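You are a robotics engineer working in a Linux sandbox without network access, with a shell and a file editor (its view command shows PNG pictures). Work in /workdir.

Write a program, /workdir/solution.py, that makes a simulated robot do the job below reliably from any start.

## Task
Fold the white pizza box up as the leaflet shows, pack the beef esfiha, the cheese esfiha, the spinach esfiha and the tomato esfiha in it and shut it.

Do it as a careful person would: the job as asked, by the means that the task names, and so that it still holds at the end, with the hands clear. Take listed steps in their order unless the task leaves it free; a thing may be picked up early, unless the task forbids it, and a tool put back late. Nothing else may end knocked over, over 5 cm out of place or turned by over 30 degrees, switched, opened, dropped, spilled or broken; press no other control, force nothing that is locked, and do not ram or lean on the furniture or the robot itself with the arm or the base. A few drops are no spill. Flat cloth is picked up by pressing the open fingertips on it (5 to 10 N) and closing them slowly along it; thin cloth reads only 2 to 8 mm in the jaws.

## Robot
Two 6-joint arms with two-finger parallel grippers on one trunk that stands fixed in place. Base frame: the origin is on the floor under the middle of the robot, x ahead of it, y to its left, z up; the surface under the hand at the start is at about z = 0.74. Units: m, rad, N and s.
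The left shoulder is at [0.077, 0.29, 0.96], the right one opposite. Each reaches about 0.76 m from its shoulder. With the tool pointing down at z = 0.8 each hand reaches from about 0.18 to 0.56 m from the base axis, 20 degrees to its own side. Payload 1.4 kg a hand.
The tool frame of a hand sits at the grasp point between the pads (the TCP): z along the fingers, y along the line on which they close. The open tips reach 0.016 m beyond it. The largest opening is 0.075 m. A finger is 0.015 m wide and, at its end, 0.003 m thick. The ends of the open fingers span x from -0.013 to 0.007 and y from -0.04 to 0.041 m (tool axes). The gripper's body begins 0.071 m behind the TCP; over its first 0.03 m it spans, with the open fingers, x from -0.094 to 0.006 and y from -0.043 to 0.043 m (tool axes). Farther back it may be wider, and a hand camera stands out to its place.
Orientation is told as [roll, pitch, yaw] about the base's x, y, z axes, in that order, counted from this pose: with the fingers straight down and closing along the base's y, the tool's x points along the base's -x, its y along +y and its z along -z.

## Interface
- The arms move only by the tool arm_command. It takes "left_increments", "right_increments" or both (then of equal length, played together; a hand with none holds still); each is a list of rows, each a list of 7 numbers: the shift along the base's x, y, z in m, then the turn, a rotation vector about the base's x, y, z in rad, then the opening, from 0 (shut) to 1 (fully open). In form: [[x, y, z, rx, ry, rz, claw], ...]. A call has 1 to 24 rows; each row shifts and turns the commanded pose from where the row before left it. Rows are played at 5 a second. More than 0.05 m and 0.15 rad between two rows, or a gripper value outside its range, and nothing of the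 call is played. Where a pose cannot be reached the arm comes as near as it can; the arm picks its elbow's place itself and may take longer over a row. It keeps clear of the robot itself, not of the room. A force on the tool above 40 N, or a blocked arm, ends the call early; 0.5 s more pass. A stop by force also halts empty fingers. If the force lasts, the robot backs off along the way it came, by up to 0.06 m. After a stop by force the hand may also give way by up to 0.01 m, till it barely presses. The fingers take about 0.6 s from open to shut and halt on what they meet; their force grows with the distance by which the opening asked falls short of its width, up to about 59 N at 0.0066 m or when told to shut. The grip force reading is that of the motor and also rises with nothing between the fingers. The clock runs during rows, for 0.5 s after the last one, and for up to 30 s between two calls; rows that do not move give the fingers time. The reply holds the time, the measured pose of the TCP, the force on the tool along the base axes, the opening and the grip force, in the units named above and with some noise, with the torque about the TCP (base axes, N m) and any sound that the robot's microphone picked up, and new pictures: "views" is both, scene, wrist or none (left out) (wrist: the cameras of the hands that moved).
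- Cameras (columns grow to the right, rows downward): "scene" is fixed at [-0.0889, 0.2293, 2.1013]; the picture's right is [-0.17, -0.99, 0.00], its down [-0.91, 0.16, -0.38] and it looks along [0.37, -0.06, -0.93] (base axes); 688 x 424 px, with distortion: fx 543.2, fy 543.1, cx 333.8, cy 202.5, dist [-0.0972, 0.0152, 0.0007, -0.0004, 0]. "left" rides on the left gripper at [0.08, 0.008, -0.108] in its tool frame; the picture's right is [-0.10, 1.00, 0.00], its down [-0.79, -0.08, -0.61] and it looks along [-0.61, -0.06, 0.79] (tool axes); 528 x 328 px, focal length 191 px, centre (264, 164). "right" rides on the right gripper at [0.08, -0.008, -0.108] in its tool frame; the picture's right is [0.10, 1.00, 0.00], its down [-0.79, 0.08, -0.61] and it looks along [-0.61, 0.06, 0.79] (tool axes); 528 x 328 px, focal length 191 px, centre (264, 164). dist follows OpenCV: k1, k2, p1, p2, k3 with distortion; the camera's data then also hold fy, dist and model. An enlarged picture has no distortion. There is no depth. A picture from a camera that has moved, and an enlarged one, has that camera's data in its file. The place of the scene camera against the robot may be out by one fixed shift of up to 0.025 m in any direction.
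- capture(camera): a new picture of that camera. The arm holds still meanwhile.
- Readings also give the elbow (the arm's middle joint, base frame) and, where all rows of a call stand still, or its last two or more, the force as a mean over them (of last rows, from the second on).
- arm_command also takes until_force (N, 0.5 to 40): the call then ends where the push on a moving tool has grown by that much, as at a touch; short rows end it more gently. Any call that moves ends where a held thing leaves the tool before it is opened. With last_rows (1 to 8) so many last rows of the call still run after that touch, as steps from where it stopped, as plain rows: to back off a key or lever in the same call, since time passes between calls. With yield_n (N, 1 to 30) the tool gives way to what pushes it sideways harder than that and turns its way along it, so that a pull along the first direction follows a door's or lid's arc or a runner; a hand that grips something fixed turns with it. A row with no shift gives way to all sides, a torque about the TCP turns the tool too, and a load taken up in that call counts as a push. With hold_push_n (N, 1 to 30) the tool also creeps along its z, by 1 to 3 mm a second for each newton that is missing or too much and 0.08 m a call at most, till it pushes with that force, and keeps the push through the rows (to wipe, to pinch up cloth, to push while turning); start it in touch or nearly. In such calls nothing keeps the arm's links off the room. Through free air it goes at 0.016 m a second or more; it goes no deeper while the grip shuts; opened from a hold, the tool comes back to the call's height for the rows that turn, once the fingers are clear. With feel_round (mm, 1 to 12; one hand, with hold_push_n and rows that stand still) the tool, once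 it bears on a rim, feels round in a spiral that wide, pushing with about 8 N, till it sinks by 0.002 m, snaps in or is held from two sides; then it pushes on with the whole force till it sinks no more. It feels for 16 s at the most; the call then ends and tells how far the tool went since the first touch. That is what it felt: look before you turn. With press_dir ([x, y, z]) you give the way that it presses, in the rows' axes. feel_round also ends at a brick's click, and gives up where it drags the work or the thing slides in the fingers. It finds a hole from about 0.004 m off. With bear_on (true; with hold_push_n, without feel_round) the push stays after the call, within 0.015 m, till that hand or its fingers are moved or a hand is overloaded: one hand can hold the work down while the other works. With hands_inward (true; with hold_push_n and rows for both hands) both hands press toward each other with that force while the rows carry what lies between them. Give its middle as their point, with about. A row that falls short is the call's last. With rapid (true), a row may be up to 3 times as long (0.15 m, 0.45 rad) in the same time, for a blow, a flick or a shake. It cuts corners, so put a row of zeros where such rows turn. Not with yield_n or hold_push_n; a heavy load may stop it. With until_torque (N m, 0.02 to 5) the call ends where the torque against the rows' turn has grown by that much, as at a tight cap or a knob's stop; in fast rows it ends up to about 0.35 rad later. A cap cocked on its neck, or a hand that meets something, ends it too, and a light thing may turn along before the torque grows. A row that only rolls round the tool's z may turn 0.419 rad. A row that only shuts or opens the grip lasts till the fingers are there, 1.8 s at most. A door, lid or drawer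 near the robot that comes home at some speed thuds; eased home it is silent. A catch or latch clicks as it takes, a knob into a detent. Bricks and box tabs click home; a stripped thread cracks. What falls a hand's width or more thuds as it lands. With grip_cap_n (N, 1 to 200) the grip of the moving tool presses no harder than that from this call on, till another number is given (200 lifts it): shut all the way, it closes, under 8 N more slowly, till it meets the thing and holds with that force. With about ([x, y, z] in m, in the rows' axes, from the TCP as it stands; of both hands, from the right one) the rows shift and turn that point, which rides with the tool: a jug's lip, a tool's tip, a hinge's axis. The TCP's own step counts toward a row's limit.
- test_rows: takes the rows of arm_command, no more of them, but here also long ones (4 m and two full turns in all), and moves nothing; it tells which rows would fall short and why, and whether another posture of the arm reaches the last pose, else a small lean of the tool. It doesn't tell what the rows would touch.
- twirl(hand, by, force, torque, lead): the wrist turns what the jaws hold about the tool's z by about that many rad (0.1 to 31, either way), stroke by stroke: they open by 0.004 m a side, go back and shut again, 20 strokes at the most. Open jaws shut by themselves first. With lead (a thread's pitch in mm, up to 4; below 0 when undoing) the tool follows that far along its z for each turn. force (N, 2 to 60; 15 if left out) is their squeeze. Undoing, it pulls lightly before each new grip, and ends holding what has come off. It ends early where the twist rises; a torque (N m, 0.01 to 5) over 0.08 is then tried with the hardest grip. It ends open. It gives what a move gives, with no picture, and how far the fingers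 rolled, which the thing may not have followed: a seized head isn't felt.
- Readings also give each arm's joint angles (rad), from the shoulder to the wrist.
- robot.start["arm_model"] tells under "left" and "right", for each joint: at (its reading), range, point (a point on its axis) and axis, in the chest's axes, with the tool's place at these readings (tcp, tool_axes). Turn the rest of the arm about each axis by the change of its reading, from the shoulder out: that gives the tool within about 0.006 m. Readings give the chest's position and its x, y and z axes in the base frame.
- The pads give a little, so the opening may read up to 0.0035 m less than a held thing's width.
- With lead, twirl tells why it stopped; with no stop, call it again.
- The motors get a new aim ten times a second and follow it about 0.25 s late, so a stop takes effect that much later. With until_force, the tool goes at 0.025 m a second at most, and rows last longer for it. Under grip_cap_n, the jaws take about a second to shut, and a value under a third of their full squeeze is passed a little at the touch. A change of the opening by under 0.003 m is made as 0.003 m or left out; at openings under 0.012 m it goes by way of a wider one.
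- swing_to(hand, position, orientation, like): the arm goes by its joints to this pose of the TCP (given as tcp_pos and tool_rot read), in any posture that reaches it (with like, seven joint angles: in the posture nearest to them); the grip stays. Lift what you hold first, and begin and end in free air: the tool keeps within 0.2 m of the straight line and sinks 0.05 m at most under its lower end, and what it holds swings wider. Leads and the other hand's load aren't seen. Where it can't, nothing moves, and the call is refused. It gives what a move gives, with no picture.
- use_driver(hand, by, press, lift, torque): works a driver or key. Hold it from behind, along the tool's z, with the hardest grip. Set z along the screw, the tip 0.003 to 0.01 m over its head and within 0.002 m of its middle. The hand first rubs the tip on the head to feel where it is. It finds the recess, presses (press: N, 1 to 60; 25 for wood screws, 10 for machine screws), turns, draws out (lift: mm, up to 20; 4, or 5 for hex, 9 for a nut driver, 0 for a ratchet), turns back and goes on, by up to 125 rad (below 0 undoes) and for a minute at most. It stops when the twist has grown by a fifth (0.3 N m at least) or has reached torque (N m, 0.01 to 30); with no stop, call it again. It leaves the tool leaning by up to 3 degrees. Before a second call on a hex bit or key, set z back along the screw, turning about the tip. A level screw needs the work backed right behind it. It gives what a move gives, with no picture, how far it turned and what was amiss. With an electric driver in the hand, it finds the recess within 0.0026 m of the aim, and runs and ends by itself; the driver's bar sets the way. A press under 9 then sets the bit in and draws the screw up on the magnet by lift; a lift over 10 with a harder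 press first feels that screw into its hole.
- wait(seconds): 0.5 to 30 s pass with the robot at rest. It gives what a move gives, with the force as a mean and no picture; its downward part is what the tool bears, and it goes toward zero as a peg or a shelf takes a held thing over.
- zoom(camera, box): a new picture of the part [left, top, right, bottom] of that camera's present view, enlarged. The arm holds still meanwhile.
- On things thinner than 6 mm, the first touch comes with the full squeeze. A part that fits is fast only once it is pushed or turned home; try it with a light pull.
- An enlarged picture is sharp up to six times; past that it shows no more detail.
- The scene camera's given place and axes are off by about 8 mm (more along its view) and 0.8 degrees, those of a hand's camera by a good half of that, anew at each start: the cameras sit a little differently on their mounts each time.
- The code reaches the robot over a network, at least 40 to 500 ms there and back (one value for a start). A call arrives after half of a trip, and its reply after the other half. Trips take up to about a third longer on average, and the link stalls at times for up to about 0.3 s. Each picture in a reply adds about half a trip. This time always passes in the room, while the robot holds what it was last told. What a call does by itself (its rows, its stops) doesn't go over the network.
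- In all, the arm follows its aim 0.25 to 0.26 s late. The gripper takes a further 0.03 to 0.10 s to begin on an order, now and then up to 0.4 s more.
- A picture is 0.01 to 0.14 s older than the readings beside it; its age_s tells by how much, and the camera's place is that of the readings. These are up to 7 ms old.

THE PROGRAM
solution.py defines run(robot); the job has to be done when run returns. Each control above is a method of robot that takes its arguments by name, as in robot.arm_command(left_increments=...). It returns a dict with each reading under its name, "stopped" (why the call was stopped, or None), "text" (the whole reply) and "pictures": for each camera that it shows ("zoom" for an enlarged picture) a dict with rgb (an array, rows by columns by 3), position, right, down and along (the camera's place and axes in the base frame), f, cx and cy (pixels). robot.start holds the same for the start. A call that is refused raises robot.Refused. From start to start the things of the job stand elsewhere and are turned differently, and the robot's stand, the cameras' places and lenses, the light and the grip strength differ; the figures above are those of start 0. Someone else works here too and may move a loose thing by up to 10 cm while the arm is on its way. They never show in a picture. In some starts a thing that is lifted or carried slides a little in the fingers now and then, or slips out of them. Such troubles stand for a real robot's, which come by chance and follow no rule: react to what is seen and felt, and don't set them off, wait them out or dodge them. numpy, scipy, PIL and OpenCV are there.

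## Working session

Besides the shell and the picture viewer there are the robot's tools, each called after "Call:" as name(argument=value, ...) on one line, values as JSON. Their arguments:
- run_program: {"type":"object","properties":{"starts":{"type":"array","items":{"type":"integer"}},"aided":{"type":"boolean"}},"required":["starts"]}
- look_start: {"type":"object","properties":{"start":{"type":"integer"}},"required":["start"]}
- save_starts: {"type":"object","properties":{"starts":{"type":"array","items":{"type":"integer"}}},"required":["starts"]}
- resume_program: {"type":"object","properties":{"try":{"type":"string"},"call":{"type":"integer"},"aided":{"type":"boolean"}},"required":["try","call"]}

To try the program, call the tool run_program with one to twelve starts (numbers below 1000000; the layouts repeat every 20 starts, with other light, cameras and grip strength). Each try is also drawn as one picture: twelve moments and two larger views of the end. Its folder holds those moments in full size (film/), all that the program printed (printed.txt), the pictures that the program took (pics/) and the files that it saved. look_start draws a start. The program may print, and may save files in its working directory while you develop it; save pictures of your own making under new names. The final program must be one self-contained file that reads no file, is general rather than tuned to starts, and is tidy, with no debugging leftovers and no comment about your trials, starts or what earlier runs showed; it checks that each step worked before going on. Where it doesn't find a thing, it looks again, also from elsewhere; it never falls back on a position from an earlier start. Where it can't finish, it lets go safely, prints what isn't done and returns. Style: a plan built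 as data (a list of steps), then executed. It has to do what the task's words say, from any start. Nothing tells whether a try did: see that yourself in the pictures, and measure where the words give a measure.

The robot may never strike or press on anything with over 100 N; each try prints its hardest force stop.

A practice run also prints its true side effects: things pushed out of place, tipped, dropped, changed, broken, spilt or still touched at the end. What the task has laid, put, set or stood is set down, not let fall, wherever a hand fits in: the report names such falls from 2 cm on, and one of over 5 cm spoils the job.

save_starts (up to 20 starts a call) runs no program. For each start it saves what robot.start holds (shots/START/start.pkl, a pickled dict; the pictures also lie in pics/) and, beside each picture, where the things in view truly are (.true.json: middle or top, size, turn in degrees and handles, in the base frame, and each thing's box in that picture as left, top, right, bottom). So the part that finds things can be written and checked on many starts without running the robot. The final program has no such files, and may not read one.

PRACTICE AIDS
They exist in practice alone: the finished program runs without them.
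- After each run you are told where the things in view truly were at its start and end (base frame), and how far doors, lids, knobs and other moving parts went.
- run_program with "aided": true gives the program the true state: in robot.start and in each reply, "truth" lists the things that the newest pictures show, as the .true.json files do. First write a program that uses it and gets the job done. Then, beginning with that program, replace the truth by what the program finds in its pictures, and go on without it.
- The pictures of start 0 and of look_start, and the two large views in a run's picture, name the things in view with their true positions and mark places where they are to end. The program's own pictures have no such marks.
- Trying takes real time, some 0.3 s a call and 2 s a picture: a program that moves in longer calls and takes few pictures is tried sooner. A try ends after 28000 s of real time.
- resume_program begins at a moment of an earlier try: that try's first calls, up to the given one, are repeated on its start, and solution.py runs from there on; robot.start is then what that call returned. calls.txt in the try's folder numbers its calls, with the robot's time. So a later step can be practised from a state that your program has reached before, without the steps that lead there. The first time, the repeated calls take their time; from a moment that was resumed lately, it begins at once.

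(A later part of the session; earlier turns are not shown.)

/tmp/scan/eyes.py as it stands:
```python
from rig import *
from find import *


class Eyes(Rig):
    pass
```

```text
truly, at the start (base frame, m): white pizza box middle [0.457, 0.051, 0.741], turned 19.0 degrees; beef esfiha middle [0.513, -0.221, 0.752], turned 120.0 degrees; white pizza box inside top [0.457, 0.052, 0.743], turned 19.0 degrees; cheese esfiha middle [0.483, -0.304, 0.752], turned -170.0 degrees; spinach esfiha middle [0.396, -0.29, 0.752], turned -100.0 degrees; tomato esfiha middle [0.365, -0.372, 0.752], turned -30.0 degrees; white pizza box left side middle [0.348, 0.013, 0.741], turned to 0.0 degrees (shut 90.0, open 0.0); white pizza box left back ear middle [0.309, 0.126, 0.741], turned to 0.0 degrees (shut 90.0, open 0.0); white pizza box left front ear middle [0.389, -0.103, 0.741], turned to -0.0 degrees (shut 90.0, open 0.0); esfiha tray middle [0.439, -0.297, 0.744], turned 120.0 degrees; white pizza box back wall middle [0.418, 0.165, 0.741], turned to -0.0 degrees (shut 90.0, open 0.0); white pizza box front wall middle [0.497, -0.063, 0.741], turned to -0.0 degrees (shut 90.0, open 0.0); white pizza box wall top middle [0.506, -0.089, 0.741], turned to -0.0 degrees (shut 90.0, open 0.0); white pizza box left lid wing middle [0.278, 0.242, 0.741], turned to 0.0 degrees (shut 90.0, open 0.0); white pizza box inner wall middle [0.515, -0.115, 0.741], turned to 0.0 degrees (shut 90.0, open 0.0); white pizza box lid middle [0.379, 0.274, 0.741], turned to 0.0 degrees (shut 90.0, open 0.0)
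truly, at the end (base frame, m): white pizza box middle [0.379, 0.053, 0.741], turned -8.0 degrees; white pizza box inside top [0.379, 0.055, 0.743], turned -8.0 degrees; white pizza box left lid wing middle [0.293, 0.068, 0.767], turned to 87.8 degrees (shut 90.0, open 0.0); white pizza box back wall middle [0.393, 0.149, 0.766], turned to 90.1 degrees (shut 90.0, open 0.0); white pizza box left side middle [0.288, 0.066, 0.766], turned to 89.4 degrees (shut 90.0, open 0.0); white pizza box lid middle [0.38, 0.058, 0.786], turned to 92.0 degrees (shut 90.0, open 0.0); white pizza box right back ear middle [0.456, 0.136, 0.766], turned to 91.6 degrees (shut 90.0, open 0.0); white pizza box wall top middle [0.366, -0.04, 0.79], turned to 79.9 degrees (shut 90.0, open 0.0); white pizza box inner wall middle [0.367, -0.036, 0.767], turned to 99.2 degrees (shut 90.0, open 0.0); esfiha tray middle [0.439, -0.297, 0.744], turned 120.0 degrees; white pizza box right side middle [0.47, 0.04, 0.766], turned to 89.5 degrees (shut 90.0, open 0.0); white pizza box front wall middle [0.366, -0.043, 0.766], turned to 89.5 degrees (shut 90.0, open 0.0); white pizza box right front ear middle [0.428, -0.048, 0.766], turned to 89.6 degrees (shut 90.0, open 0.0)
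truly, parts that move: white pizza box left side turns from 90 (shut) to 0 (open) degrees: 0 at the start, 0 to 145.9 on the way, 89.4 at the end; white pizza box left back ear turns from 90 (shut) to 0 (open) degrees: 0 at the start, -27.2 to 162.9 on the way, 90.6 at the end; white pizza box left front ear turns from 90 (shut) to 0 (open) degrees: -0 at the start, -27.3 to 150.7 on the way, 89.6 at the end; white pizza box back wall turns from 90 (shut) to 0 (open) degrees: -0 at the start, -0.4 to 90.5 on the way, 90.1 at the end; white pizza box front wall turns from 90 (shut) to 0 (open) degrees: -0 at the start, -0.1 to 90.6 on the way, 89.5 at the end; white pizza box wall top turns from 90 (shut) to 0 (open) degrees: -0 at the start, -0.3 to 97.4 on the way, 79.9 at the end; white pizza box left lid wing turns from 90 (shut) to 0 (open) degrees: 0 at the start, 0 to 151.8 on the way, 87.8 at the end; white pizza box inner wall turns from 90 (shut) to 0 (open) degrees: 0 at the start, 0 to 110 on the way, 99.2 at the end
The box is folded, packed and shut.

start 509: the program ran to its end; ended at 1172 s after 641 calls; force stops 0; side effects: none; picture: runs/097_start509/film.png
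truly, at the start (base frame, m): white pizza box middle [0.387, 0.103, 0.741], turned -14.0 degrees; beef esfiha middle [0.379, -0.26, 0.752], turned -77.0 degrees; white pizza box inside top [0.387, 0.105, 0.743], turned -14.0 degrees; cheese esfiha middle [0.433, -0.19, 0.752], turned -7.0 degrees; spinach esfiha middle [0.512, -0.229, 0.752], turned 63.0 degrees; tomato esfiha middle [0.565, -0.159, 0.752], turned 133.0 degrees; white pizza box left side middle [0.275, 0.131, 0.741], turned to 0.0 degrees (shut 90.0, open 0.0); white pizza box left front ear middle [0.245, 0.012, 0.741], turned to -0.0 degrees (shut 90.0, open 0.0); esfiha tray middle [0.472, -0.209, 0.744], turned -77.0 degrees; white pizza box inner wall middle [0.345, -0.067, 0.741], turned to 0.0 degrees (shut 90.0, open 0.0); white pizza box front wall middle [0.358, -0.014, 0.741], turned to -0.0 degrees (shut 90.0, open 0.0); white pizza box wall top middle [0.351, -0.041, 0.741], turned to -0.0 degrees (shut 90.0, open 0.0); white pizza box left back ear middle [0.304, 0.248, 0.741], turned to 0.0 degrees (shut 90.0, open 0.0); white pizza box back wall middle [0.416, 0.22, 0.741], turned to -0.0 degrees (shut 90.0, open 0.0); white pizza box right front ear middle [0.47, -0.043, 0.741], turned to -0.0 degrees (shut 90.0, open 0.0); white pizza box right side middle [0.499, 0.075, 0.741], turned to 0.0 degrees (shut 90.0, open 0.0)
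truly, at the end (base frame, m): white pizza box middle [0.379, 0.057, 0.741], turned -8.0 degrees; white pizza box inside top [0.379, 0.058, 0.743], turned -8.0 degrees; white pizza box left lid wing middle [0.293, 0.073, 0.767], turned to 89.5 degrees (shut 90.0, open 0.0); white pizza box back wall middle [0.393, 0.153, 0.766], turned to 88.3 degrees (shut 90.0, open 0.0); white pizza box left side middle [0.288, 0.07, 0.766], turned to 89.5 degrees (shut 90.0, open 0.0); white pizza box lid middle [0.38, 0.063, 0.786], turned to 93.7 degrees (shut 90.0, open 0.0); white pizza box right back ear middle [0.456, 0.14, 0.766], turned to 90.5 degrees (shut 90.0, open 0.0); white pizza box wall top middle [0.366, -0.036, 0.79], turned to 81.3 degrees (shut 90.0, open 0.0); white pizza box lid flap middle [0.367, -0.028, 0.763], turned to 86.2 degrees (shut 90.0, open 0.0); white pizza box inner wall middle [0.366, -0.032, 0.767], turned to 97.8 degrees (shut 90.0, open 0.0); white pizza box right side middle [0.47, 0.044, 0.766], turned to 89.5 degrees (shut 90.0, open 0.0); white pizza box front wall middle [0.365, -0.039, 0.766], turned to 89.5 degrees (shut 90.0, open 0.0); white pizza box right front ear middle [0.427, -0.045, 0.766], turned to 89.6 degrees (shut 90.0, open 0.0); esfiha tray middle [0.472, -0.209, 0.744], turned -77.0 degrees
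truly, parts that move: white pizza box left side turns from 90 (shut) to 0 (open) degrees: 0 at the start, 0 to 145.7 on the way, 89.5 at the end; white pizza box left front ear turns from 90 (shut) to 0 (open) degrees: -0 at the start, -26.7 to 159.4 on the way, 89.6 at the end; white pizza box inner wall turns from 90 (shut) to 0 (open) degrees: 0 at the start, 0 to 108.6 on the way, 97.8 at the end; white pizza box front wall turns from 90 (shut) to 0 (open) degrees: -0 at the start, -0.3 to 90.7 on the way, 89.5 at the end; white pizza box wall top turns from 90 (shut) to 0 (open) degrees: -0 at the start, -0.4 to 97.4 on the way, 81.3 at the end; white pizza box left back ear turns from 90 (shut) to 0 (open) degrees: 0 at the start, -26.7 to 163 on the way, 89.5 at the end; white pizza box back wall turns from 90 (shut) to 0 (open) degrees: -0 at the start, -1.5 to 90.5 on the way, 88.3 at the end; white pizza box right front ear turns from 90 (shut) to 0 (open) degrees: -0 at the start, -26.9 to 151 on the way, 89.6 at the end
The box is folded, packed and shut.

start 510: the program ran to its end; ended at 1383 s after 644 calls; force stops 0; side effects: none; picture: runs/097_start510/film.png
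truly, at the start (base frame, m): white pizza box middle [0.51, 0.199, 0.741], turned 18.0 degrees; beef esfiha middle [0.468, -0.176, 0.752], turned -85.0 degrees; white pizza box inside top [0.51, 0.201, 0.743], turned 18.0 degrees; cheese esfiha middle [0.531, -0.115, 0.752], turned -15.0 degrees; spinach esfiha middle [0.604, -0.165, 0.752], turned 55.0 degrees; tomato esfiha middle [0.667, -0.104, 0.752], turned 125.0 degrees; white pizza box left side middle [0.4, 0.164, 0.741], turned to 0.0 degrees (shut 90.0, open 0.0); white pizza box left front ear middle [0.438, 0.047, 0.741], turned to -0.0 degrees (shut 90.0, open 0.0); white pizza box left back ear middle [0.364, 0.278, 0.741], turned to 0.0 degrees (shut 90.0, open 0.0); esfiha tray middle [0.568, -0.14, 0.744], turned -85.0 degrees; white pizza box front wall middle [0.547, 0.084, 0.741], turned to -0.0 degrees (shut 90.0, open 0.0); white pizza box wall top middle [0.556, 0.058, 0.741], turned to -0.0 degrees (shut 90.0, open 0.0); white pizza box inner wall middle [0.564, 0.033, 0.741], turned to 0.0 degrees (shut 90.0, open 0.0); white pizza box back wall middle [0.473, 0.314, 0.741], turned to -0.0 degrees (shut 90.0, open 0.0); white pizza box left lid wing middle [0.336, 0.395, 0.741], turned to 0.0 degrees (shut 90.0, open 0.0); white pizza box right side middle [0.62, 0.235, 0.741], turned to 0.0 degrees (shut 90.0, open 0.0)
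truly, at the end (base frame, m): white pizza box middle [0.432, 0.072, 0.741], turned -7.0 degrees; white pizza box left back ear middle [0.379, 0.172, 0.766], turned to 90.1 degrees (shut 90.0, open 0.0); white pizza box back wall middle [0.444, 0.169, 0.766], turned to 88.0 degrees (shut 90.0, open 0.0); white pizza box left lid wing middle [0.346, 0.086, 0.767], turned to 88.5 degrees (shut 90.0, open 0.0); white pizza box left side middle [0.341, 0.083, 0.766], turned to 89.5 degrees (shut 90.0, open 0.0); white pizza box lid middle [0.433, 0.079, 0.786], turned to 94.0 degrees (shut 90.0, open 0.0); white pizza box right back ear middle [0.508, 0.157, 0.766], turned to 90.2 degrees (shut 90.0, open 0.0); white pizza box wall top middle [0.421, -0.021, 0.79], turned to 79.7 degrees (shut 90.0, open 0.0); white pizza box right lid wing middle [0.518, 0.066, 0.767], turned to 94.8 degrees (shut 90.0, open 0.0); white pizza box right side middle [0.523, 0.061, 0.766], turned to 89.5 degrees (shut 90.0, open 0.0); white pizza box inner wall middle [0.422, -0.017, 0.767], turned to 99.3 degrees (shut 90.0, open 0.0); white pizza box front wall middle [0.421, -0.024, 0.766], turned to 89.5 degrees (shut 90.0, open 0.0); white pizza box right front ear middle [0.483, -0.028, 0.766], turned to 89.6 degrees (shut 90.0, open 0.0)
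truly, parts that move: white pizza box left side turns from 90 (shut) to 0 (open) degrees: 0 at the start, 0 to 146.7 on the way, 89.5 at the end; white pizza box left front ear turns from 90 (shut) to 0 (open) degrees: -0 at the start, -27.9 to 160.9 on the way, 89.6 at the end; white pizza box left back ear turns from 90 (shut) to 0 (open) degrees: 0 at the start, -27.9 to 163.2 on the way, 90.1 at the end; white pizza box front wall turns from 90 (shut) to 0 (open) degrees: -0 at the start, -3.2 to 90.8 on the way, 89.5 at the end; white pizza box wall top turns from 90 (shut) to 0 (open) degrees: -0 at the start, -0.3 to 97.7 on the way, 79.7 at the end; white pizza box inner wall turns from 90 (shut) to 0 (open) degrees: 0 at the start, -0.1 to 103.4 on the way, 99.3 at the end; white pizza box back wall turns from 90 (shut) to 0 (open) degrees: -0 at the start, -1.9 to 90.5 on the way, 88 at the end; white pizza box left lid wing turns from 90 (shut) to 0 (open) degrees: 0 at the start, 0 to 158.2 on the way, 88.5 at the end
The box is folded, packed and shut.

start 511: the program ran to its end; ended at 1167 s after 631 calls; force stops 0; side effects: none; picture: runs/097_start511/film.png
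truly, at the start (base frame, m): white pizza box middle [0.484, 0.151, 0.741], turned -15.0 degrees; beef esfiha middle [0.411, -0.235, 0.752], turned -76.0 degrees; white pizza box inside top [0.484, 0.153, 0.743], turned -15.0 degrees; cheese esfiha middle [0.464, -0.165, 0.752], turned -6.0 degrees; spinach esfiha middle [0.544, -0.203, 0.752], turned 64.0 degrees; tomato esfiha middle [0.596, -0.133, 0.752], turned 134.0 degrees; white pizza box left front ear middle [0.341, 0.062, 0.741], turned to -0.0 degrees (shut 90.0, open 0.0); white pizza box left side middle [0.372, 0.18, 0.741], turned to 0.0 degrees (shut 90.0, open 0.0); white pizza box front wall middle [0.454, 0.034, 0.741], turned to -0.0 degrees (shut 90.0, open 0.0); white pizza box wall top middle [0.447, 0.008, 0.741], turned to -0.0 degrees (shut 90.0, open 0.0); white pizza box inner wall middle [0.44, -0.019, 0.741], turned to 0.0 degrees (shut 90.0, open 0.0); white pizza box left back ear middle [0.403, 0.296, 0.741], turned to 0.0 degrees (shut 90.0, open 0.0); white pizza box back wall middle [0.514, 0.268, 0.741], turned to -0.0 degrees (shut 90.0, open 0.0); white pizza box right front ear middle [0.565, 0.003, 0.741], turned to -0.0 degrees (shut 90.0, open 0.0); white pizza box right side middle [0.596, 0.122, 0.741], turned to 0.0 degrees (shut 90.0, open 0.0); white pizza box left lid wing middle [0.442, 0.409, 0.741], turned to 0.0 degrees (shut 90.0, open 0.0)
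truly, at the end (base frame, m): white pizza box middle [0.372, 0.05, 0.741], turned -10.0 degrees; white pizza box inside top [0.372, 0.052, 0.743], turned -10.0 degrees; white pizza box left lid wing middle [0.286, 0.068, 0.767], turned to 88.5 degrees (shut 90.0, open 0.0); white pizza box left side middle [0.282, 0.065, 0.766], turned to 89.4 degrees (shut 90.0, open 0.0); white pizza box back wall middle [0.389, 0.145, 0.766], turned to 89.1 degrees (shut 90.0, open 0.0); white pizza box lid middle [0.373, 0.055, 0.786], turned to 92.8 degrees (shut 90.0, open 0.0); white pizza box right back ear middle [0.452, 0.13, 0.766], turned to 91.6 degrees (shut 90.0, open 0.0); white pizza box wall top middle [0.356, -0.042, 0.79], turned to 80.0 degrees (shut 90.0, open 0.0); white pizza box right lid wing middle [0.458, 0.038, 0.767], turned to 91.2 degrees (shut 90.0, open 0.0); white pizza box inner wall middle [0.357, -0.039, 0.767], turned to 99.0 degrees (shut 90.0, open 0.0); white pizza box right side middle [0.463, 0.034, 0.766], turned to 89.5 degrees (shut 90.0, open 0.0); white pizza box front wall middle [0.356, -0.046, 0.766], turned to 89.5 degrees (shut 90.0, open 0.0); white pizza box right front ear middle [0.418, -0.053, 0.766], turned to 89.6 degrees (shut 90.0, open 0.0); esfiha tray middle [0.504, -0.184, 0.744], turned -76.0 degrees
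truly, parts that move: white pizza box left front ear turns from 90 (shut) to 0 (open) degrees: -0 at the start, -28.1 to 163.7 on the way, 89.6 at the end; white pizza box left side turns from 90 (shut) to 0 (open) degrees: 0 at the start, 0 to 146.8 on the way, 89.4 at the end; white pizza box front wall turns from 90 (shut) to 0 (open) degrees: -0 at the start, -0.1 to 90.7 on the way, 89.5 at the end; white pizza box wall top turns from 90 (shut) to 0 (open) degrees: -0 at the start, -0.4 to 97.5 on the way, 80 at the end; white pizza box inner wall turns from 90 (shut) to 0 (open) degrees: 0 at the start, 0 to 108.7 on the way, 99 at the end; white pizza box left back ear turns from 90 (shut) to 0 (open) degrees: 0 at the start, -28.1 to 163.4 on the way, 89.5 at the end; white pizza box back wall turns from 90 (shut) to 0 (open) degrees: -0 at the start, -0.8 to 90.5 on the way, 89.1 at the end; white pizza box right front ear turns from 90 (shut) to 0 (open) degrees: -0 at the start, -24.4 to 151.1 on the way, 89.6 at the end
The box is folded, packed and shut.
```

```bash
cd /workdir; ls runs/097_start500/film | head -20; ls *.png dev/*.png /tmp/*leaf* 2>/dev/null | head -20; cat > /tmp/m.py <<'E'
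import sys,glob
from PIL import Image
run=sys.argv[1]; ds=sorted(glob.glob(f'/workdir/runs/{run}_start*'))
ims=[Image.open(d+'/film.png') for d in ds]; print(ims[0].size)
E
python3 /tmp/m.py 097; grep -n "ends_" dev/*.py | head -3
```

```text
00_0s.png
01_47s.png
02_98s.png
03_141s.png
04_205s.png
05_327s.png
06_466s.png
07_712s.png
08_837s.png
09_978s.png
10_1210s.png
11_1349s.png
dev/ends_089.png
dev/ends_090.png
(1280, 1000)
```

View /workdir/dev/ends_097.png

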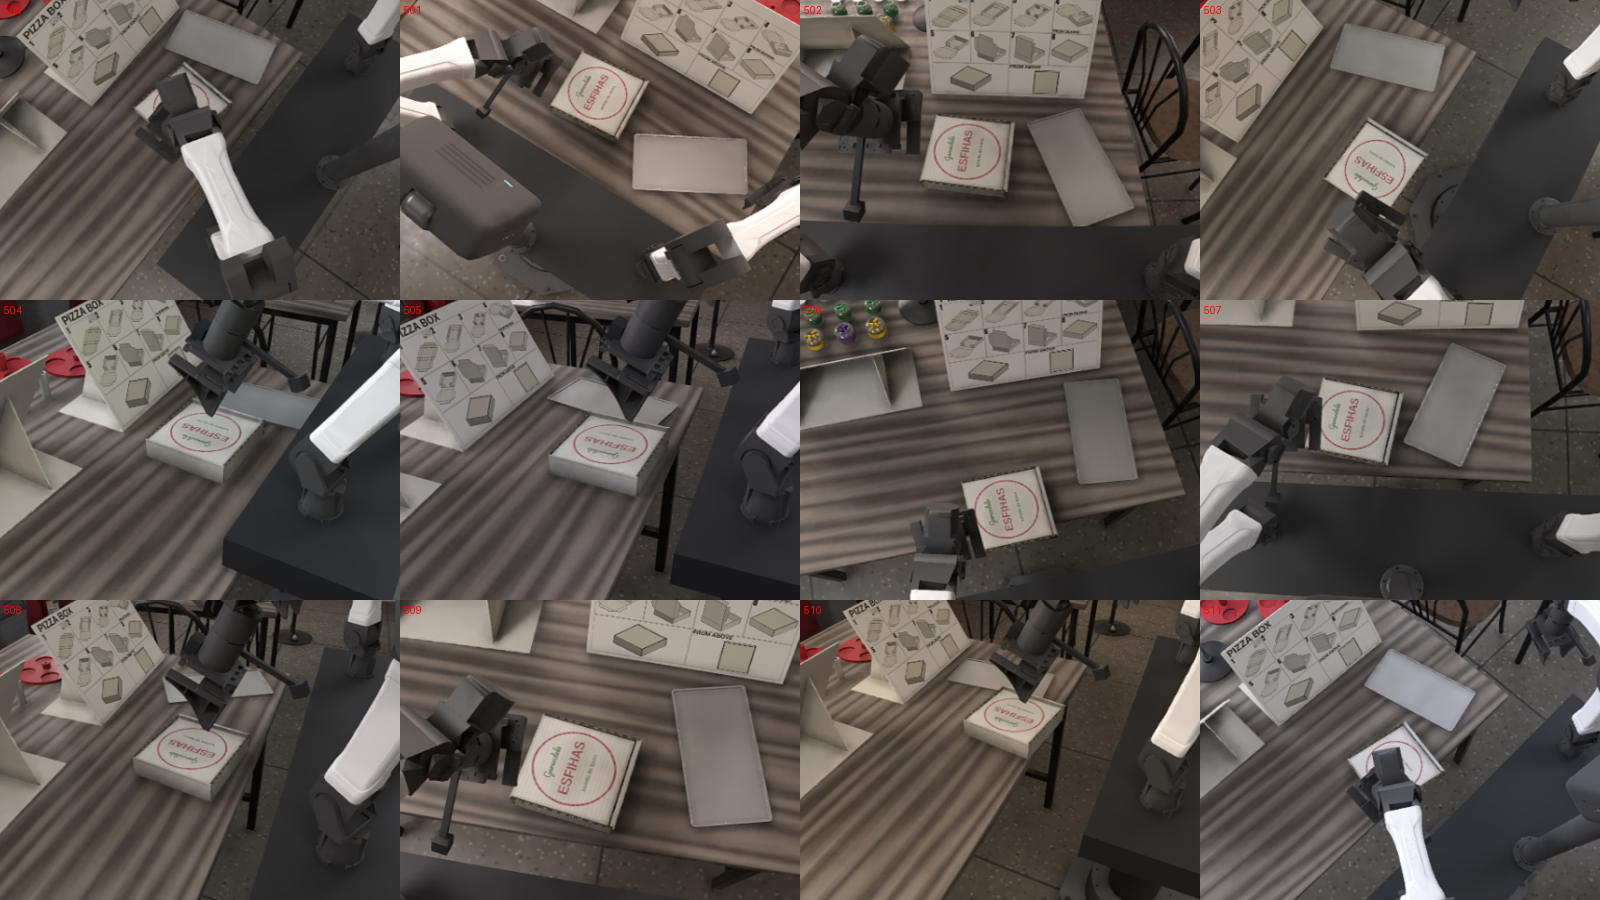

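View /workdir/runs/097_start506/film.png

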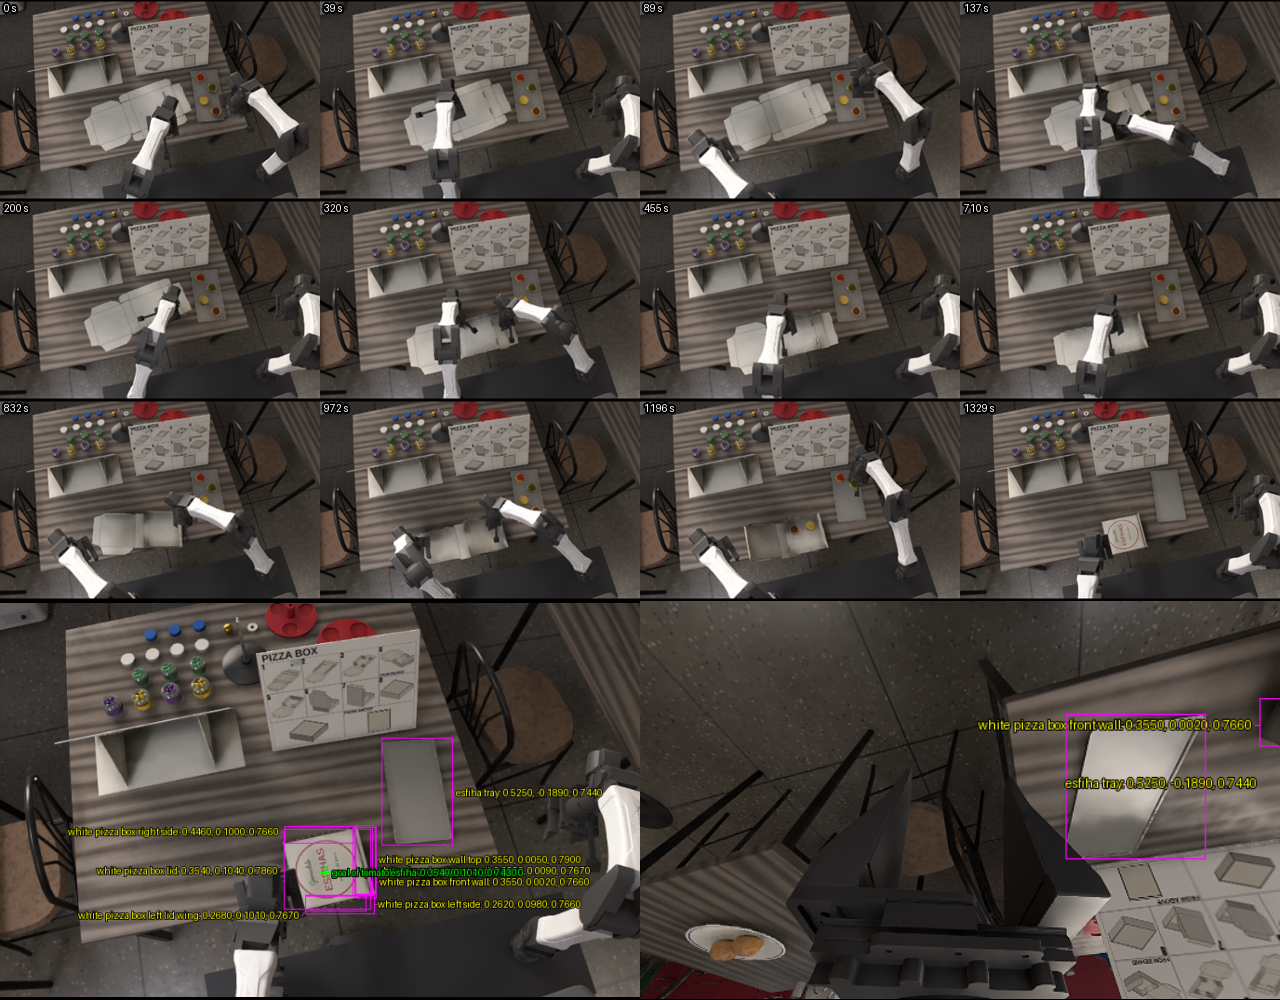

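```bash
cd /workdir; grep -n "#" solution.py | cut -c1-170; echo; grep -n -i "print(\|trial\|start [0-9]\|debug\|todo\b\|earlier\|truth\|open(" solution.py | cut -c1-170; tail -22 solution.py; cat runs/097_start*/printed.txt | cut -c1-150 | sort | uniq -c
```

```text
22:# ---- Poses and arms ----
150:# ---- The shapes of the card and the hands ----
214:# ---- Fitting the card to pictures ----
490:# ---- What is believed of the arms and the box ----
656:# ---- Room for the arms ----
662:# Balls (link, x, y, z, radius in mm) that stand for an upright arm and its hand; those off the middle plane come in pairs.
765:# ---- Finding the other things ----
768:# Each filling's red less green and green less blue, as shares of the crust's red less blue. Glare leaves these as they are.
854:# ---- Moving ----
1055:# ---- Looking ----
1057:# Where to look for the esfihas: how far before the stands, y, and the hand's yaw.
1059:# Where to look at the box from: the hand, its distance and its yaw.
1205:# ---- Working the card ----
1207:CREASE = .34  # The moment at which a crease gives, in N m.
1208:HOPELESS = 30  # The cost of a step that cannot be done.
1209:BRACE = vec(.75, .75, 0)  # The share of the working hand's push that the holding hand leans against.
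1213:SPOTS = np.c_[grid((.042, -.042), (.044, -.04)), [CARD] * 4]  # Where the esfihas go.
1214:HEEL = vec(-.026, 0, -.02)  # From a fingertip to where the finger's slanting edge leaves the card that it pinches.
1646:        # back, lid, flap, tilt of the hand (degrees), depth (mm), push on the face and toward the box (N)
1672:        # front, top, inner, tilt of the hand (degrees), depth or opening (mm), push on the face and toward the box (N)
1752:        # back, lid, tilt of the hand (degrees), tip from the hinge and opening (mm), push on the face and toward the hinge (N)
1786:        # lid, flap (degrees), outer fingertip from the flap's hinge and off its face (mm), push on the flap and on the lid (N)
1815:# ---- The plan ----
1817:# words: what the step is called. action, part: the method that does it, and what on.
1818:# folds: the angles at which a try may leave them; the last is the aim. slack: how far short of its aim the first fold may stay.
1819:# home: where the box best stands for the step (x, y, yaw).
1823:# Stages follow each other; the steps of one stage may go in any order.
1824:# They keep the leaflet's order, except that the wings are folded while the lid still lies on the table:
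1825:# on a raised lid a hand has no room to bend them far enough to stay.

1912:            print(f'While trying to {step.words}: {trouble}.')
1933:        while todo := [step for step in stage if not self.done(step, tries[step.words])]:
1935:            while len(costs) < len(todo) and min(costs, default=np.inf) > EASY:
1936:                costs.append(self.cost(todo[len(costs)], self.world.base))
1937:            step = todo[np.round(costs, 1).argmin()]
1953:        print('The box is folded, packed and shut.')
1957:        print(f'Stopped: {trouble}. Not done:', '; '.join(left))
                costs.append(self.cost(todo[len(costs)], self.world.base))
            step = todo[np.round(costs, 1).argmin()]
            self.failures = tries[step.words]
            if self.failures == MOST_TRIES:
                raise Trouble(f'{MOST_TRIES} tries to {step.words} have failed')
            self.attempt(step, min(costs) + 2 * (self.failures in (3, 6, 9)))
            tries[step.words] += 1
            self.failures = 0


def run(robot):
    worker, stages = Worker(robot), list(PLAN)
    try:
        worker.prepare()
        while stages:
            worker.take(stages[0])
            stages.pop(0)
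        print('The box is folded, packed and shut.')
    except Exception as trouble:
        worker.back_off()
        left = [step.words for stage in stages for step in stage if not worker.done(step)]
        print(f'Stopped: {trouble}. Not done:', '; '.join(left))
     12 The box is folded, packed and shut.
      1 While trying to fold in the near wing: stopped in row 8 (right hand): the force on the tool passed its limit at 40 N (the readings are from after the 
```

```bash
cd /workdir; cat dev/eyes.py
```

```text
from rig import *

# Where to look for the esfihas: how far before the stands, y, and the hand's yaw.
FOOD_LOOKS = (.2, -.2, 80), (.2, -.32, 70), (.2, -.08, 80), (.17, -.25, 0), (.31, -.25, 0), (.25, -.42, 50)
# Where to look at the box from: the hand, its distance and its yaw.
BOX_LOOKS = ('left', .2, 0), ('left', .17, -60), ('right', .17, 60), ('left', .24, 50)


class Eyes(Rig):
    """Finds things with the hands' cameras."""

    def look_from(self, h, at, distance, yaw, slant=0):
        """A view with the fingers pointing at a place from this far, as nearly at this slant as the arm can."""
        heading, g = self.heading(h, at), grid((-25, 0, 25), (0, 8, 16, 24, 32, 40), (-40, -20, 0, 20, 40), (1, .8, 1.25))
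        T = placed(down(yaw + g[:, 0], g[:, 1], heading + g[:, 2]), np.outer(distance * g[:, 3], (-.12, 0, 1)), at)
        S = self.stance(h, T, WIDE)
        cost = ((g - (0, 0, 0, 1)) ** 2 / vec(60, np.inf, 90, .4) ** 2).sum(1) + 8 * (1 - T[:, :3, 2] @ down(yaw, slant, yaw)[:, 2])
        cost += squeeze(S.own, .02) + squeeze(S.gap_to_things(self.cloud(), tips=-1, most=.02), .02)
        targets = {other(h): (PARK[other(h)], None), h: (T[cost.argmin()], WIDE)}
        try:
            self.travel(**targets)
        except Trouble:
            self.back_off()
            self.travel(**targets)
        return self.picture(h)

    def locate(self, view, places, guesses=()):
        """Fits the box where it is believed to be, failing that at other places, then with other guesses at its folds.
        Gives the fit, or None."""
        W = self.world
        best = W.fit(view, 2)
        if best.share < .72:
            _, pts, along, free = rim_points(W.base, W.angles, view.prior[:3, 3])
            view.T, before = view.prior, W.P.copy()
            starts = best_places(view, places, apply(inv(W.base), pts), along @ W.base[:3, :3], free, .016, 5)
            W.doubt(.015, 4)
            elsewhere = max((W.fit(view, 1, T) for T in starts), key=lambda fit: fit.score)
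            if elsewhere.score > best.score + 6:
                best = elsewhere
            else:
                W.P = before
        for guess in guesses:
            if best.share < .72:
                fit = W.fit(view, int(best.share < .66), best.base, {**best.angles, **guess})
                best = fit if fit.score > best.score + 2 else best
        best = best.among([{k: W.angles[k] for guess in guesses for k in guess}, *guesses])
        self.trace('locate', None, None, (round(best.share, 2), round(best.score), round(best.lead, 1)))
        if best.share > .5 and best.score > 10:
            W.accept(best)
            return best
        return None

    def nearby(self):
        """Poses to which someone may have moved the box."""
        shifts = grid(*[np.arange(-.12, .121, .012)] * 2, np.arange(-32, 33, 4))
        return self.world.base @ pose(spin(UP, shifts[:, 2]), shifts * (1, 1, 0))

    def find_blank(self):
        W = self.world
        places = box_pose(*grid(np.arange(.15, .7, .015), np.arange(-.15, .45, .015), np.radians(np.arange(-48, 49, 4))).T)
        W.doubt(.05, 10)
        found = any(self.locate(W.view(h, self.last['pictures'][h]), places) for h in HANDS)
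        for y, tilt in ((.3, 0), (.15, 25), (.35, 25)):
            if not found:
                self.travel(right=(PARK['right'], WIDE), left=(pose(down(0, tilt), (.3, y, 1.02)), WIDE))
                found = self.locate(self.picture('left'), places)
        if not found:
            raise Trouble('no pizza box is to be seen')
        self.far = card_cloud(W.base, W.angles)[:, 0].max() + .02

    def learn_arm(self, h):
        """Looks at the flat blank in several postures, and at the fingertips, to learn where the hand truly is."""
        W, side, tips = self.world, np.sign(self.world.chain[h].points[0][1]), []
        for v, distance, roll in ((.07, .15, 0), (0, .09, 65), (.04, .04, 20), (0, .1, -60), (.09, .1, -20)):
            at = apply(W.base, vec(0, v * side, 0))
            self.locate(self.look_from(h, at, distance, self.heading(h, at) + roll * side), self.nearby())
            tips.append(self.call('zoom', camera=h, box=[170, 110, 358, 227])['pictures']['zoom'])
        W.see_tips(h, tips)

    def find_stands(self):
        W, views = self.world, []
        for v, yaw in ((.12, -80), (.05, 80), (.25, -70), (.15, 0)):
            views.append(self.look_from('left', apply(W.base, vec(0, v, 0)), .2, yaw))
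            self.locate(views[-1], self.nearby())
            if len(views) > 1 and (far := foot_of_stands(views, card_cloud(W.base, W.angles))):
                self.far = far
                return
        raise Trouble('the free part of the table is not to be made out')

    def find_edge(self):
        """Looks ahead from close to the robot for the table's near edge."""
        W, views = self.world, []
        for h, y in (('right', -.14), ('left', .44), ('left', .14)):
            self.travel(**{other(h): (PARK[other(h)], None), h: (pose(down(), (.245, y, .9)), WIDE)})
            views.append(self.picture(h))
        self.near = table_edge(views, np.r_[card_cloud(W.base, W.angles), self.others()], self.far)
        self.trace('table', None, None, (self.near, self.far))

    def food_in(self, view):
        found = find_food(view, self.far)
        self.food.update(found)
        return found

    def look_for_food(self, *names):
        """Looks at these esfihas where they were last seen, and then all over the table and into the box."""
        W, missing = self.world, set(names)
        last = [self.food[name] for name in names if name in self.food]
        looks = [('right', np.mean(last, 0), .2 if len(names) > 1 else .13, 80)] if last else []
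        looks += [('right', vec(self.far - x, y, TABLE), .22, yaw) for x, y, yaw in FOOD_LOOKS] + [('left', W.base[:3, 3], .2, 0)]
        for h, at, distance, yaw in looks:
            view = self.look_from(h, at, distance, yaw)
            missing -= set(self.food_in(view))
            if not missing:
                return view
        raise Trouble('no ' + ' or '.join(sorted(missing)) + ' esfiha is to be seen')

    def find_tray(self):
        for _ in range(2):
            view = self.look_for_food(*FILLINGS)
        self.tray = find_tray(view, np.array(list(self.food.values())))
        self.trace('food', None, None, None)

    def survey(self, guesses=(), first=0):
        """Sees where the box stands and, looking on till a view decides it, which guess at some folds is right.
        The lid's height is seen aslant."""
        W, folds, found = self.world, {k for guess in guesses for k in guess}, False
        W.doubt(.004, 1.2)
        for k, (h, distance, yaw) in enumerate(BOX_LOOKS[first:] + BOX_LOOKS[:first]):
            at = card_cloud(W.base, W.angles, set(PANELS) - folds if folds and k + first else ()).mean(0) * (1, 1, 0) + UP * TABLE
            at, slant = (apply(W.base, vec(0, .12, .06)), 24) if 'back' in folds else (at, 0)
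            with suppress(Trouble):
                view = self.look_from(h, at, distance, yaw, slant)
                if fit := self.locate(view, self.nearby(), guesses):
                    found = True
                    self.food_in(view)
                    if fit.lead > 3:
                        return
                    W.doubt(**dict.fromkeys(folds, (None, 7)))
        if not found:
            raise Trouble('the box is not to be seen')

    def see(self, h):
        """Checks from close by that the box is where it was, and sets the hand right against it.
        Where a step keeps failing though the box is found in its place, a poorer view will do."""
        W = self.world
        W.doubt(.001, .2)
        fit = W.fit(self.picture(h), 1)
        self.trace('see', None, None, (round(fit.share, 2), round(fit.score)))
        if fit.share < .4 - .03 * min(self.failures, 4):
            raise Trouble('the box is not where it was')
        W.accept(fit)
```

Call:
run_program(starts=[512,513,514,515,516,517,518,519,524,527,532,537])

```text
start 512: the program ran to its end; ended at 1320 s after 662 calls; force stops 0; side effects: none; picture: runs/098_start512/film.png
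truly, at the start (base frame, m): white pizza box middle [0.468, 0.239, 0.741], turned 16.0 degrees; beef esfiha middle [0.407, -0.183, 0.752], turned -84.0 degrees; white pizza box inside top [0.467, 0.24, 0.743], turned 16.0 degrees; cheese esfiha middle [0.468, -0.12, 0.752], turned -14.0 degrees; spinach esfiha middle [0.542, -0.169, 0.752], turned 56.0 degrees; tomato esfiha middle [0.604, -0.106, 0.752], turned 126.0 degrees; esfiha tray middle [0.505, -0.145, 0.744], turned -84.0 degrees; white pizza box left side middle [0.356, 0.207, 0.741], turned to 0.0 degrees (shut 90.0, open 0.0); white pizza box left front ear middle [0.39, 0.09, 0.741], turned to -0.0 degrees (shut 90.0, open 0.0); white pizza box left back ear middle [0.324, 0.323, 0.741], turned to 0.0 degrees (shut 90.0, open 0.0); white pizza box front wall middle [0.501, 0.122, 0.741], turned to -0.0 degrees (shut 90.0, open 0.0); white pizza box inner wall middle [0.515, 0.07, 0.741], turned to 0.0 degrees (shut 90.0, open 0.0); white pizza box wall top middle [0.508, 0.096, 0.741], turned to -0.0 degrees (shut 90.0, open 0.0); white pizza box back wall middle [0.435, 0.355, 0.741], turned to -0.0 degrees (shut 90.0, open 0.0); white pizza box left lid wing middle [0.301, 0.441, 0.741], turned to 0.0 degrees (shut 90.0, open 0.0); white pizza box right side middle [0.579, 0.27, 0.741], turned to 0.0 degrees (shut 90.0, open 0.0)
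truly, at the end (base frame, m): white pizza box middle [0.362, 0.099, 0.741], turned 0.0 degrees; white pizza box inside top [0.362, 0.101, 0.743], turned 0.0 degrees; white pizza box left back ear middle [0.297, 0.192, 0.766], turned to 91.1 degrees (shut 90.0, open 0.0); white pizza box back wall middle [0.361, 0.196, 0.766], turned to 89.0 degrees (shut 90.0, open 0.0); white pizza box left lid wing middle [0.275, 0.102, 0.767], turned to 90.7 degrees (shut 90.0, open 0.0); white pizza box left side middle [0.27, 0.099, 0.766], turned to 89.5 degrees (shut 90.0, open 0.0); white pizza box lid middle [0.362, 0.105, 0.786], turned to 93.0 degrees (shut 90.0, open 0.0); white pizza box right back ear middle [0.426, 0.192, 0.766], turned to 91.3 degrees (shut 90.0, open 0.0); white pizza box right lid wing middle [0.448, 0.103, 0.767], turned to 93.2 degrees (shut 90.0, open 0.0); white pizza box wall top middle [0.362, 0.006, 0.79], turned to 81.7 degrees (shut 90.0, open 0.0); white pizza box right side middle [0.454, 0.1, 0.766], turned to 89.5 degrees (shut 90.0, open 0.0); white pizza box inner wall middle [0.362, 0.01, 0.767], turned to 97.3 degrees (shut 90.0, open 0.0); white pizza box front wall middle [0.362, 0.002, 0.766], turned to 89.5 degrees (shut 90.0, open 0.0); white pizza box right front ear middle [0.425, 0.006, 0.766], turned to 89.6 degrees (shut 90.0, open 0.0); esfiha tray middle [0.505, -0.145, 0.744], turned -84.0 degrees
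truly, parts that move: white pizza box left side turns from 90 (shut) to 0 (open) degrees: 0 at the start, 0 to 147.6 on the way, 89.5 at the end; white pizza box left front ear turns from 90 (shut) to 0 (open) degrees: -0 at the start, -31.7 to 162.6 on the way, 89.6 at the end; white pizza box left back ear turns from 90 (shut) to 0 (open) degrees: 0 at the start, -31.7 to 163.1 on the way, 91.1 at the end; white pizza box front wall turns from 90 (shut) to 0 (open) degrees: -0 at the start, -1.8 to 90.6 on the way, 89.5 at the end; white pizza box inner wall turns from 90 (shut) to 0 (open) degrees: 0 at the start, -0.1 to 108.4 on the way, 97.3 at the end; white pizza box wall top turns from 90 (shut) to 0 (open) degrees: -0 at the start, -0.4 to 97.4 on the way, 81.7 at the end; white pizza box back wall turns from 90 (shut) to 0 (open) degrees: -0 at the start, -2 to 90.5 on the way, 89 at the end; white pizza box left lid wing turns from 90 (shut) to 0 (open) degrees: 0 at the start, 0 to 163.5 on the way, 90.7 at the end
The box is folded, packed and shut.

start 513: the program ran to its end; ended at 1309 s after 649 calls; force stops 0; side effects: none; picture: runs/098_start513/film.png
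truly, at the start (base frame, m): white pizza box middle [0.343, 0.181, 0.741], turned 19.0 degrees; beef esfiha middle [0.271, -0.254, 0.752], turned -74.0 degrees; white pizza box inside top [0.343, 0.183, 0.743], turned 19.0 degrees; cheese esfiha middle [0.32, -0.181, 0.752], turned -4.0 degrees; spinach esfiha middle [0.401, -0.215, 0.752], turned 66.0 degrees; tomato esfiha middle [0.451, -0.143, 0.752], turned 136.0 degrees; esfiha tray middle [0.361, -0.198, 0.744], turned -74.0 degrees; white pizza box left front ear middle [0.273, 0.028, 0.741], turned to -0.0 degrees (shut 90.0, open 0.0); white pizza box left side middle [0.234, 0.144, 0.741], turned to 0.0 degrees (shut 90.0, open 0.0); white pizza box front wall middle [0.382, 0.067, 0.741], turned to -0.0 degrees (shut 90.0, open 0.0); white pizza box wall top middle [0.391, 0.041, 0.741], turned to -0.0 degrees (shut 90.0, open 0.0); white pizza box inner wall middle [0.4, 0.016, 0.741], turned to 0.0 degrees (shut 90.0, open 0.0); white pizza box left back ear middle [0.195, 0.258, 0.741], turned to 0.0 degrees (shut 90.0, open 0.0); pizza box leaflet middle [0.648, -0.103, 0.873], turned -88.0 degrees; white pizza box back wall middle [0.304, 0.296, 0.741], turned to -0.0 degrees (shut 90.0, open 0.0); white pizza box right front ear middle [0.492, 0.103, 0.741], turned to -0.0 degrees (shut 90.0, open 0.0)
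truly, at the end (base frame, m): white pizza box middle [0.357, 0.108, 0.741], turned 1.0 degrees; white pizza box inside top [0.357, 0.11, 0.743], turned 1.0 degrees; white pizza box left back ear middle [0.291, 0.201, 0.766], turned to 89.4 degrees (shut 90.0, open 0.0); white pizza box back wall middle [0.356, 0.205, 0.766], turned to 88.1 degrees (shut 90.0, open 0.0); white pizza box left lid wing middle [0.27, 0.111, 0.767], turned to 89.7 degrees (shut 90.0, open 0.0); white pizza box lid middle [0.357, 0.114, 0.786], turned to 94.0 degrees (shut 90.0, open 0.0); white pizza box left side middle [0.265, 0.107, 0.766], turned to 89.5 degrees (shut 90.0, open 0.0); white pizza box right back ear middle [0.421, 0.202, 0.766], turned to 89.4 degrees (shut 90.0, open 0.0); white pizza box wall top middle [0.358, 0.014, 0.79], turned to 79.6 degrees (shut 90.0, open 0.0); esfiha tray middle [0.361, -0.198, 0.744], turned -74.0 degrees; white pizza box right side middle [0.449, 0.109, 0.766], turned to 89.5 degrees (shut 90.0, open 0.0); white pizza box inner wall middle [0.358, 0.018, 0.767], turned to 99.4 degrees (shut 90.0, open 0.0); white pizza box front wall middle [0.358, 0.011, 0.766], turned to 89.5 degrees (shut 90.0, open 0.0); white pizza box right front ear middle [0.42, 0.015, 0.766], turned to 89.6 degrees (shut 90.0, open 0.0)
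truly, parts that move: white pizza box left front ear turns from 90 (shut) to 0 (open) degrees: -0 at the start, -28.2 to 162.8 on the way, 89.6 at the end; white pizza box left side turns from 90 (shut) to 0 (open) degrees: 0 at the start, 0 to 146.8 on the way, 89.5 at the end; white pizza box front wall turns from 90 (shut) to 0 (open) degrees: -0 at the start, -0.1 to 90.7 on the way, 89.5 at the end; white pizza box wall top turns from 90 (shut) to 0 (open) degrees: -0 at the start, -0 to 97.3 on the way, 79.6 at the end; white pizza box inner wall turns from 90 (shut) to 0 (open) degrees: 0 at the start, 0 to 109.5 on the way, 99.4 at the end; white pizza box left back ear turns from 90 (shut) to 0 (open) degrees: 0 at the start, -28.1 to 163.4 on the way, 89.4 at the end; white pizza box back wall turns from 90 (shut) to 0 (open) degrees: -0 at the start, -0.7 to 90.5 on the way, 88.1 at the end; white pizza box right front ear turns from 90 (shut) to 0 (open) degrees: -0 at the start, -27.9 to 150.9 on the way, 89.6 at the end
The box is folded, packed and shut.

start 514: the program ran to its end; ended at 1267 s after 610 calls; force stops 0; side effects: none; picture: runs/098_start514/film.png
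truly, at the start (base frame, m): white pizza box middle [0.42, 0.145, 0.741], turned -15.0 degrees; beef esfiha middle [0.377, -0.262, 0.752], turned -71.0 degrees; white pizza box inside top [0.421, 0.147, 0.743], turned -15.0 degrees; cheese esfiha middle [0.423, -0.187, 0.752], turned -1.0 degrees; spinach esfiha middle [0.506, -0.217, 0.752], turned 69.0 degrees; tomato esfiha middle [0.552, -0.142, 0.752], turned 139.0 degrees; white pizza box left front ear middle [0.276, 0.058, 0.741], turned to -0.0 degrees (shut 90.0, open 0.0); esfiha tray middle [0.465, -0.202, 0.744], turned -71.0 degrees; white pizza box front wall middle [0.388, 0.029, 0.741], turned to -0.0 degrees (shut 90.0, open 0.0); white pizza box wall top middle [0.381, 0.003, 0.741], turned to -0.0 degrees (shut 90.0, open 0.0); white pizza box left side middle [0.309, 0.176, 0.741], turned to 0.0 degrees (shut 90.0, open 0.0); white pizza box inner wall middle [0.374, -0.023, 0.741], turned to 0.0 degrees (shut 90.0, open 0.0); white pizza box right front ear middle [0.499, -0.003, 0.741], turned to -0.0 degrees (shut 90.0, open 0.0); white pizza box left back ear middle [0.341, 0.292, 0.741], turned to 0.0 degrees (shut 90.0, open 0.0); white pizza box right side middle [0.532, 0.115, 0.741], turned to 0.0 degrees (shut 90.0, open 0.0); white pizza box back wall middle [0.452, 0.262, 0.741], turned to -0.0 degrees (shut 90.0, open 0.0)
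truly, at the end (base frame, m): white pizza box middle [0.372, 0.056, 0.741], turned -9.0 degrees; white pizza box inside top [0.373, 0.057, 0.743], turned -9.0 degrees; white pizza box left back ear middle [0.323, 0.158, 0.766], turned to 90.0 degrees (shut 90.0, open 0.0); white pizza box left lid wing middle [0.287, 0.073, 0.767], turned to 89.1 degrees (shut 90.0, open 0.0); white pizza box left side middle [0.282, 0.07, 0.766], turned to 89.5 degrees (shut 90.0, open 0.0); white pizza box back wall middle [0.387, 0.152, 0.766], turned to 88.4 degrees (shut 90.0, open 0.0); white pizza box lid middle [0.373, 0.062, 0.786], turned to 93.6 degrees (shut 90.0, open 0.0); white pizza box right back ear middle [0.45, 0.138, 0.766], turned to 90.8 degrees (shut 90.0, open 0.0); white pizza box wall top middle [0.358, -0.037, 0.79], turned to 79.5 degrees (shut 90.0, open 0.0); white pizza box left front ear middle [0.296, -0.027, 0.766], turned to 89.6 degrees (shut 90.0, open 0.0); white pizza box right lid wing middle [0.457, 0.046, 0.767], turned to 95.1 degrees (shut 90.0, open 0.0); white pizza box inner wall middle [0.359, -0.033, 0.767], turned to 99.5 degrees (shut 90.0, open 0.0); white pizza box lid flap middle [0.359, -0.029, 0.763], turned to 86.3 degrees (shut 90.0, open 0.0); white pizza box right side middle [0.463, 0.042, 0.766], turned to 89.5 degrees (shut 90.0, open 0.0); white pizza box front wall middle [0.357, -0.04, 0.766], turned to 89.5 degrees (shut 90.0, open 0.0); white pizza box right front ear middle [0.42, -0.046, 0.766], turned to 89.6 degrees (shut 90.0, open 0.0)
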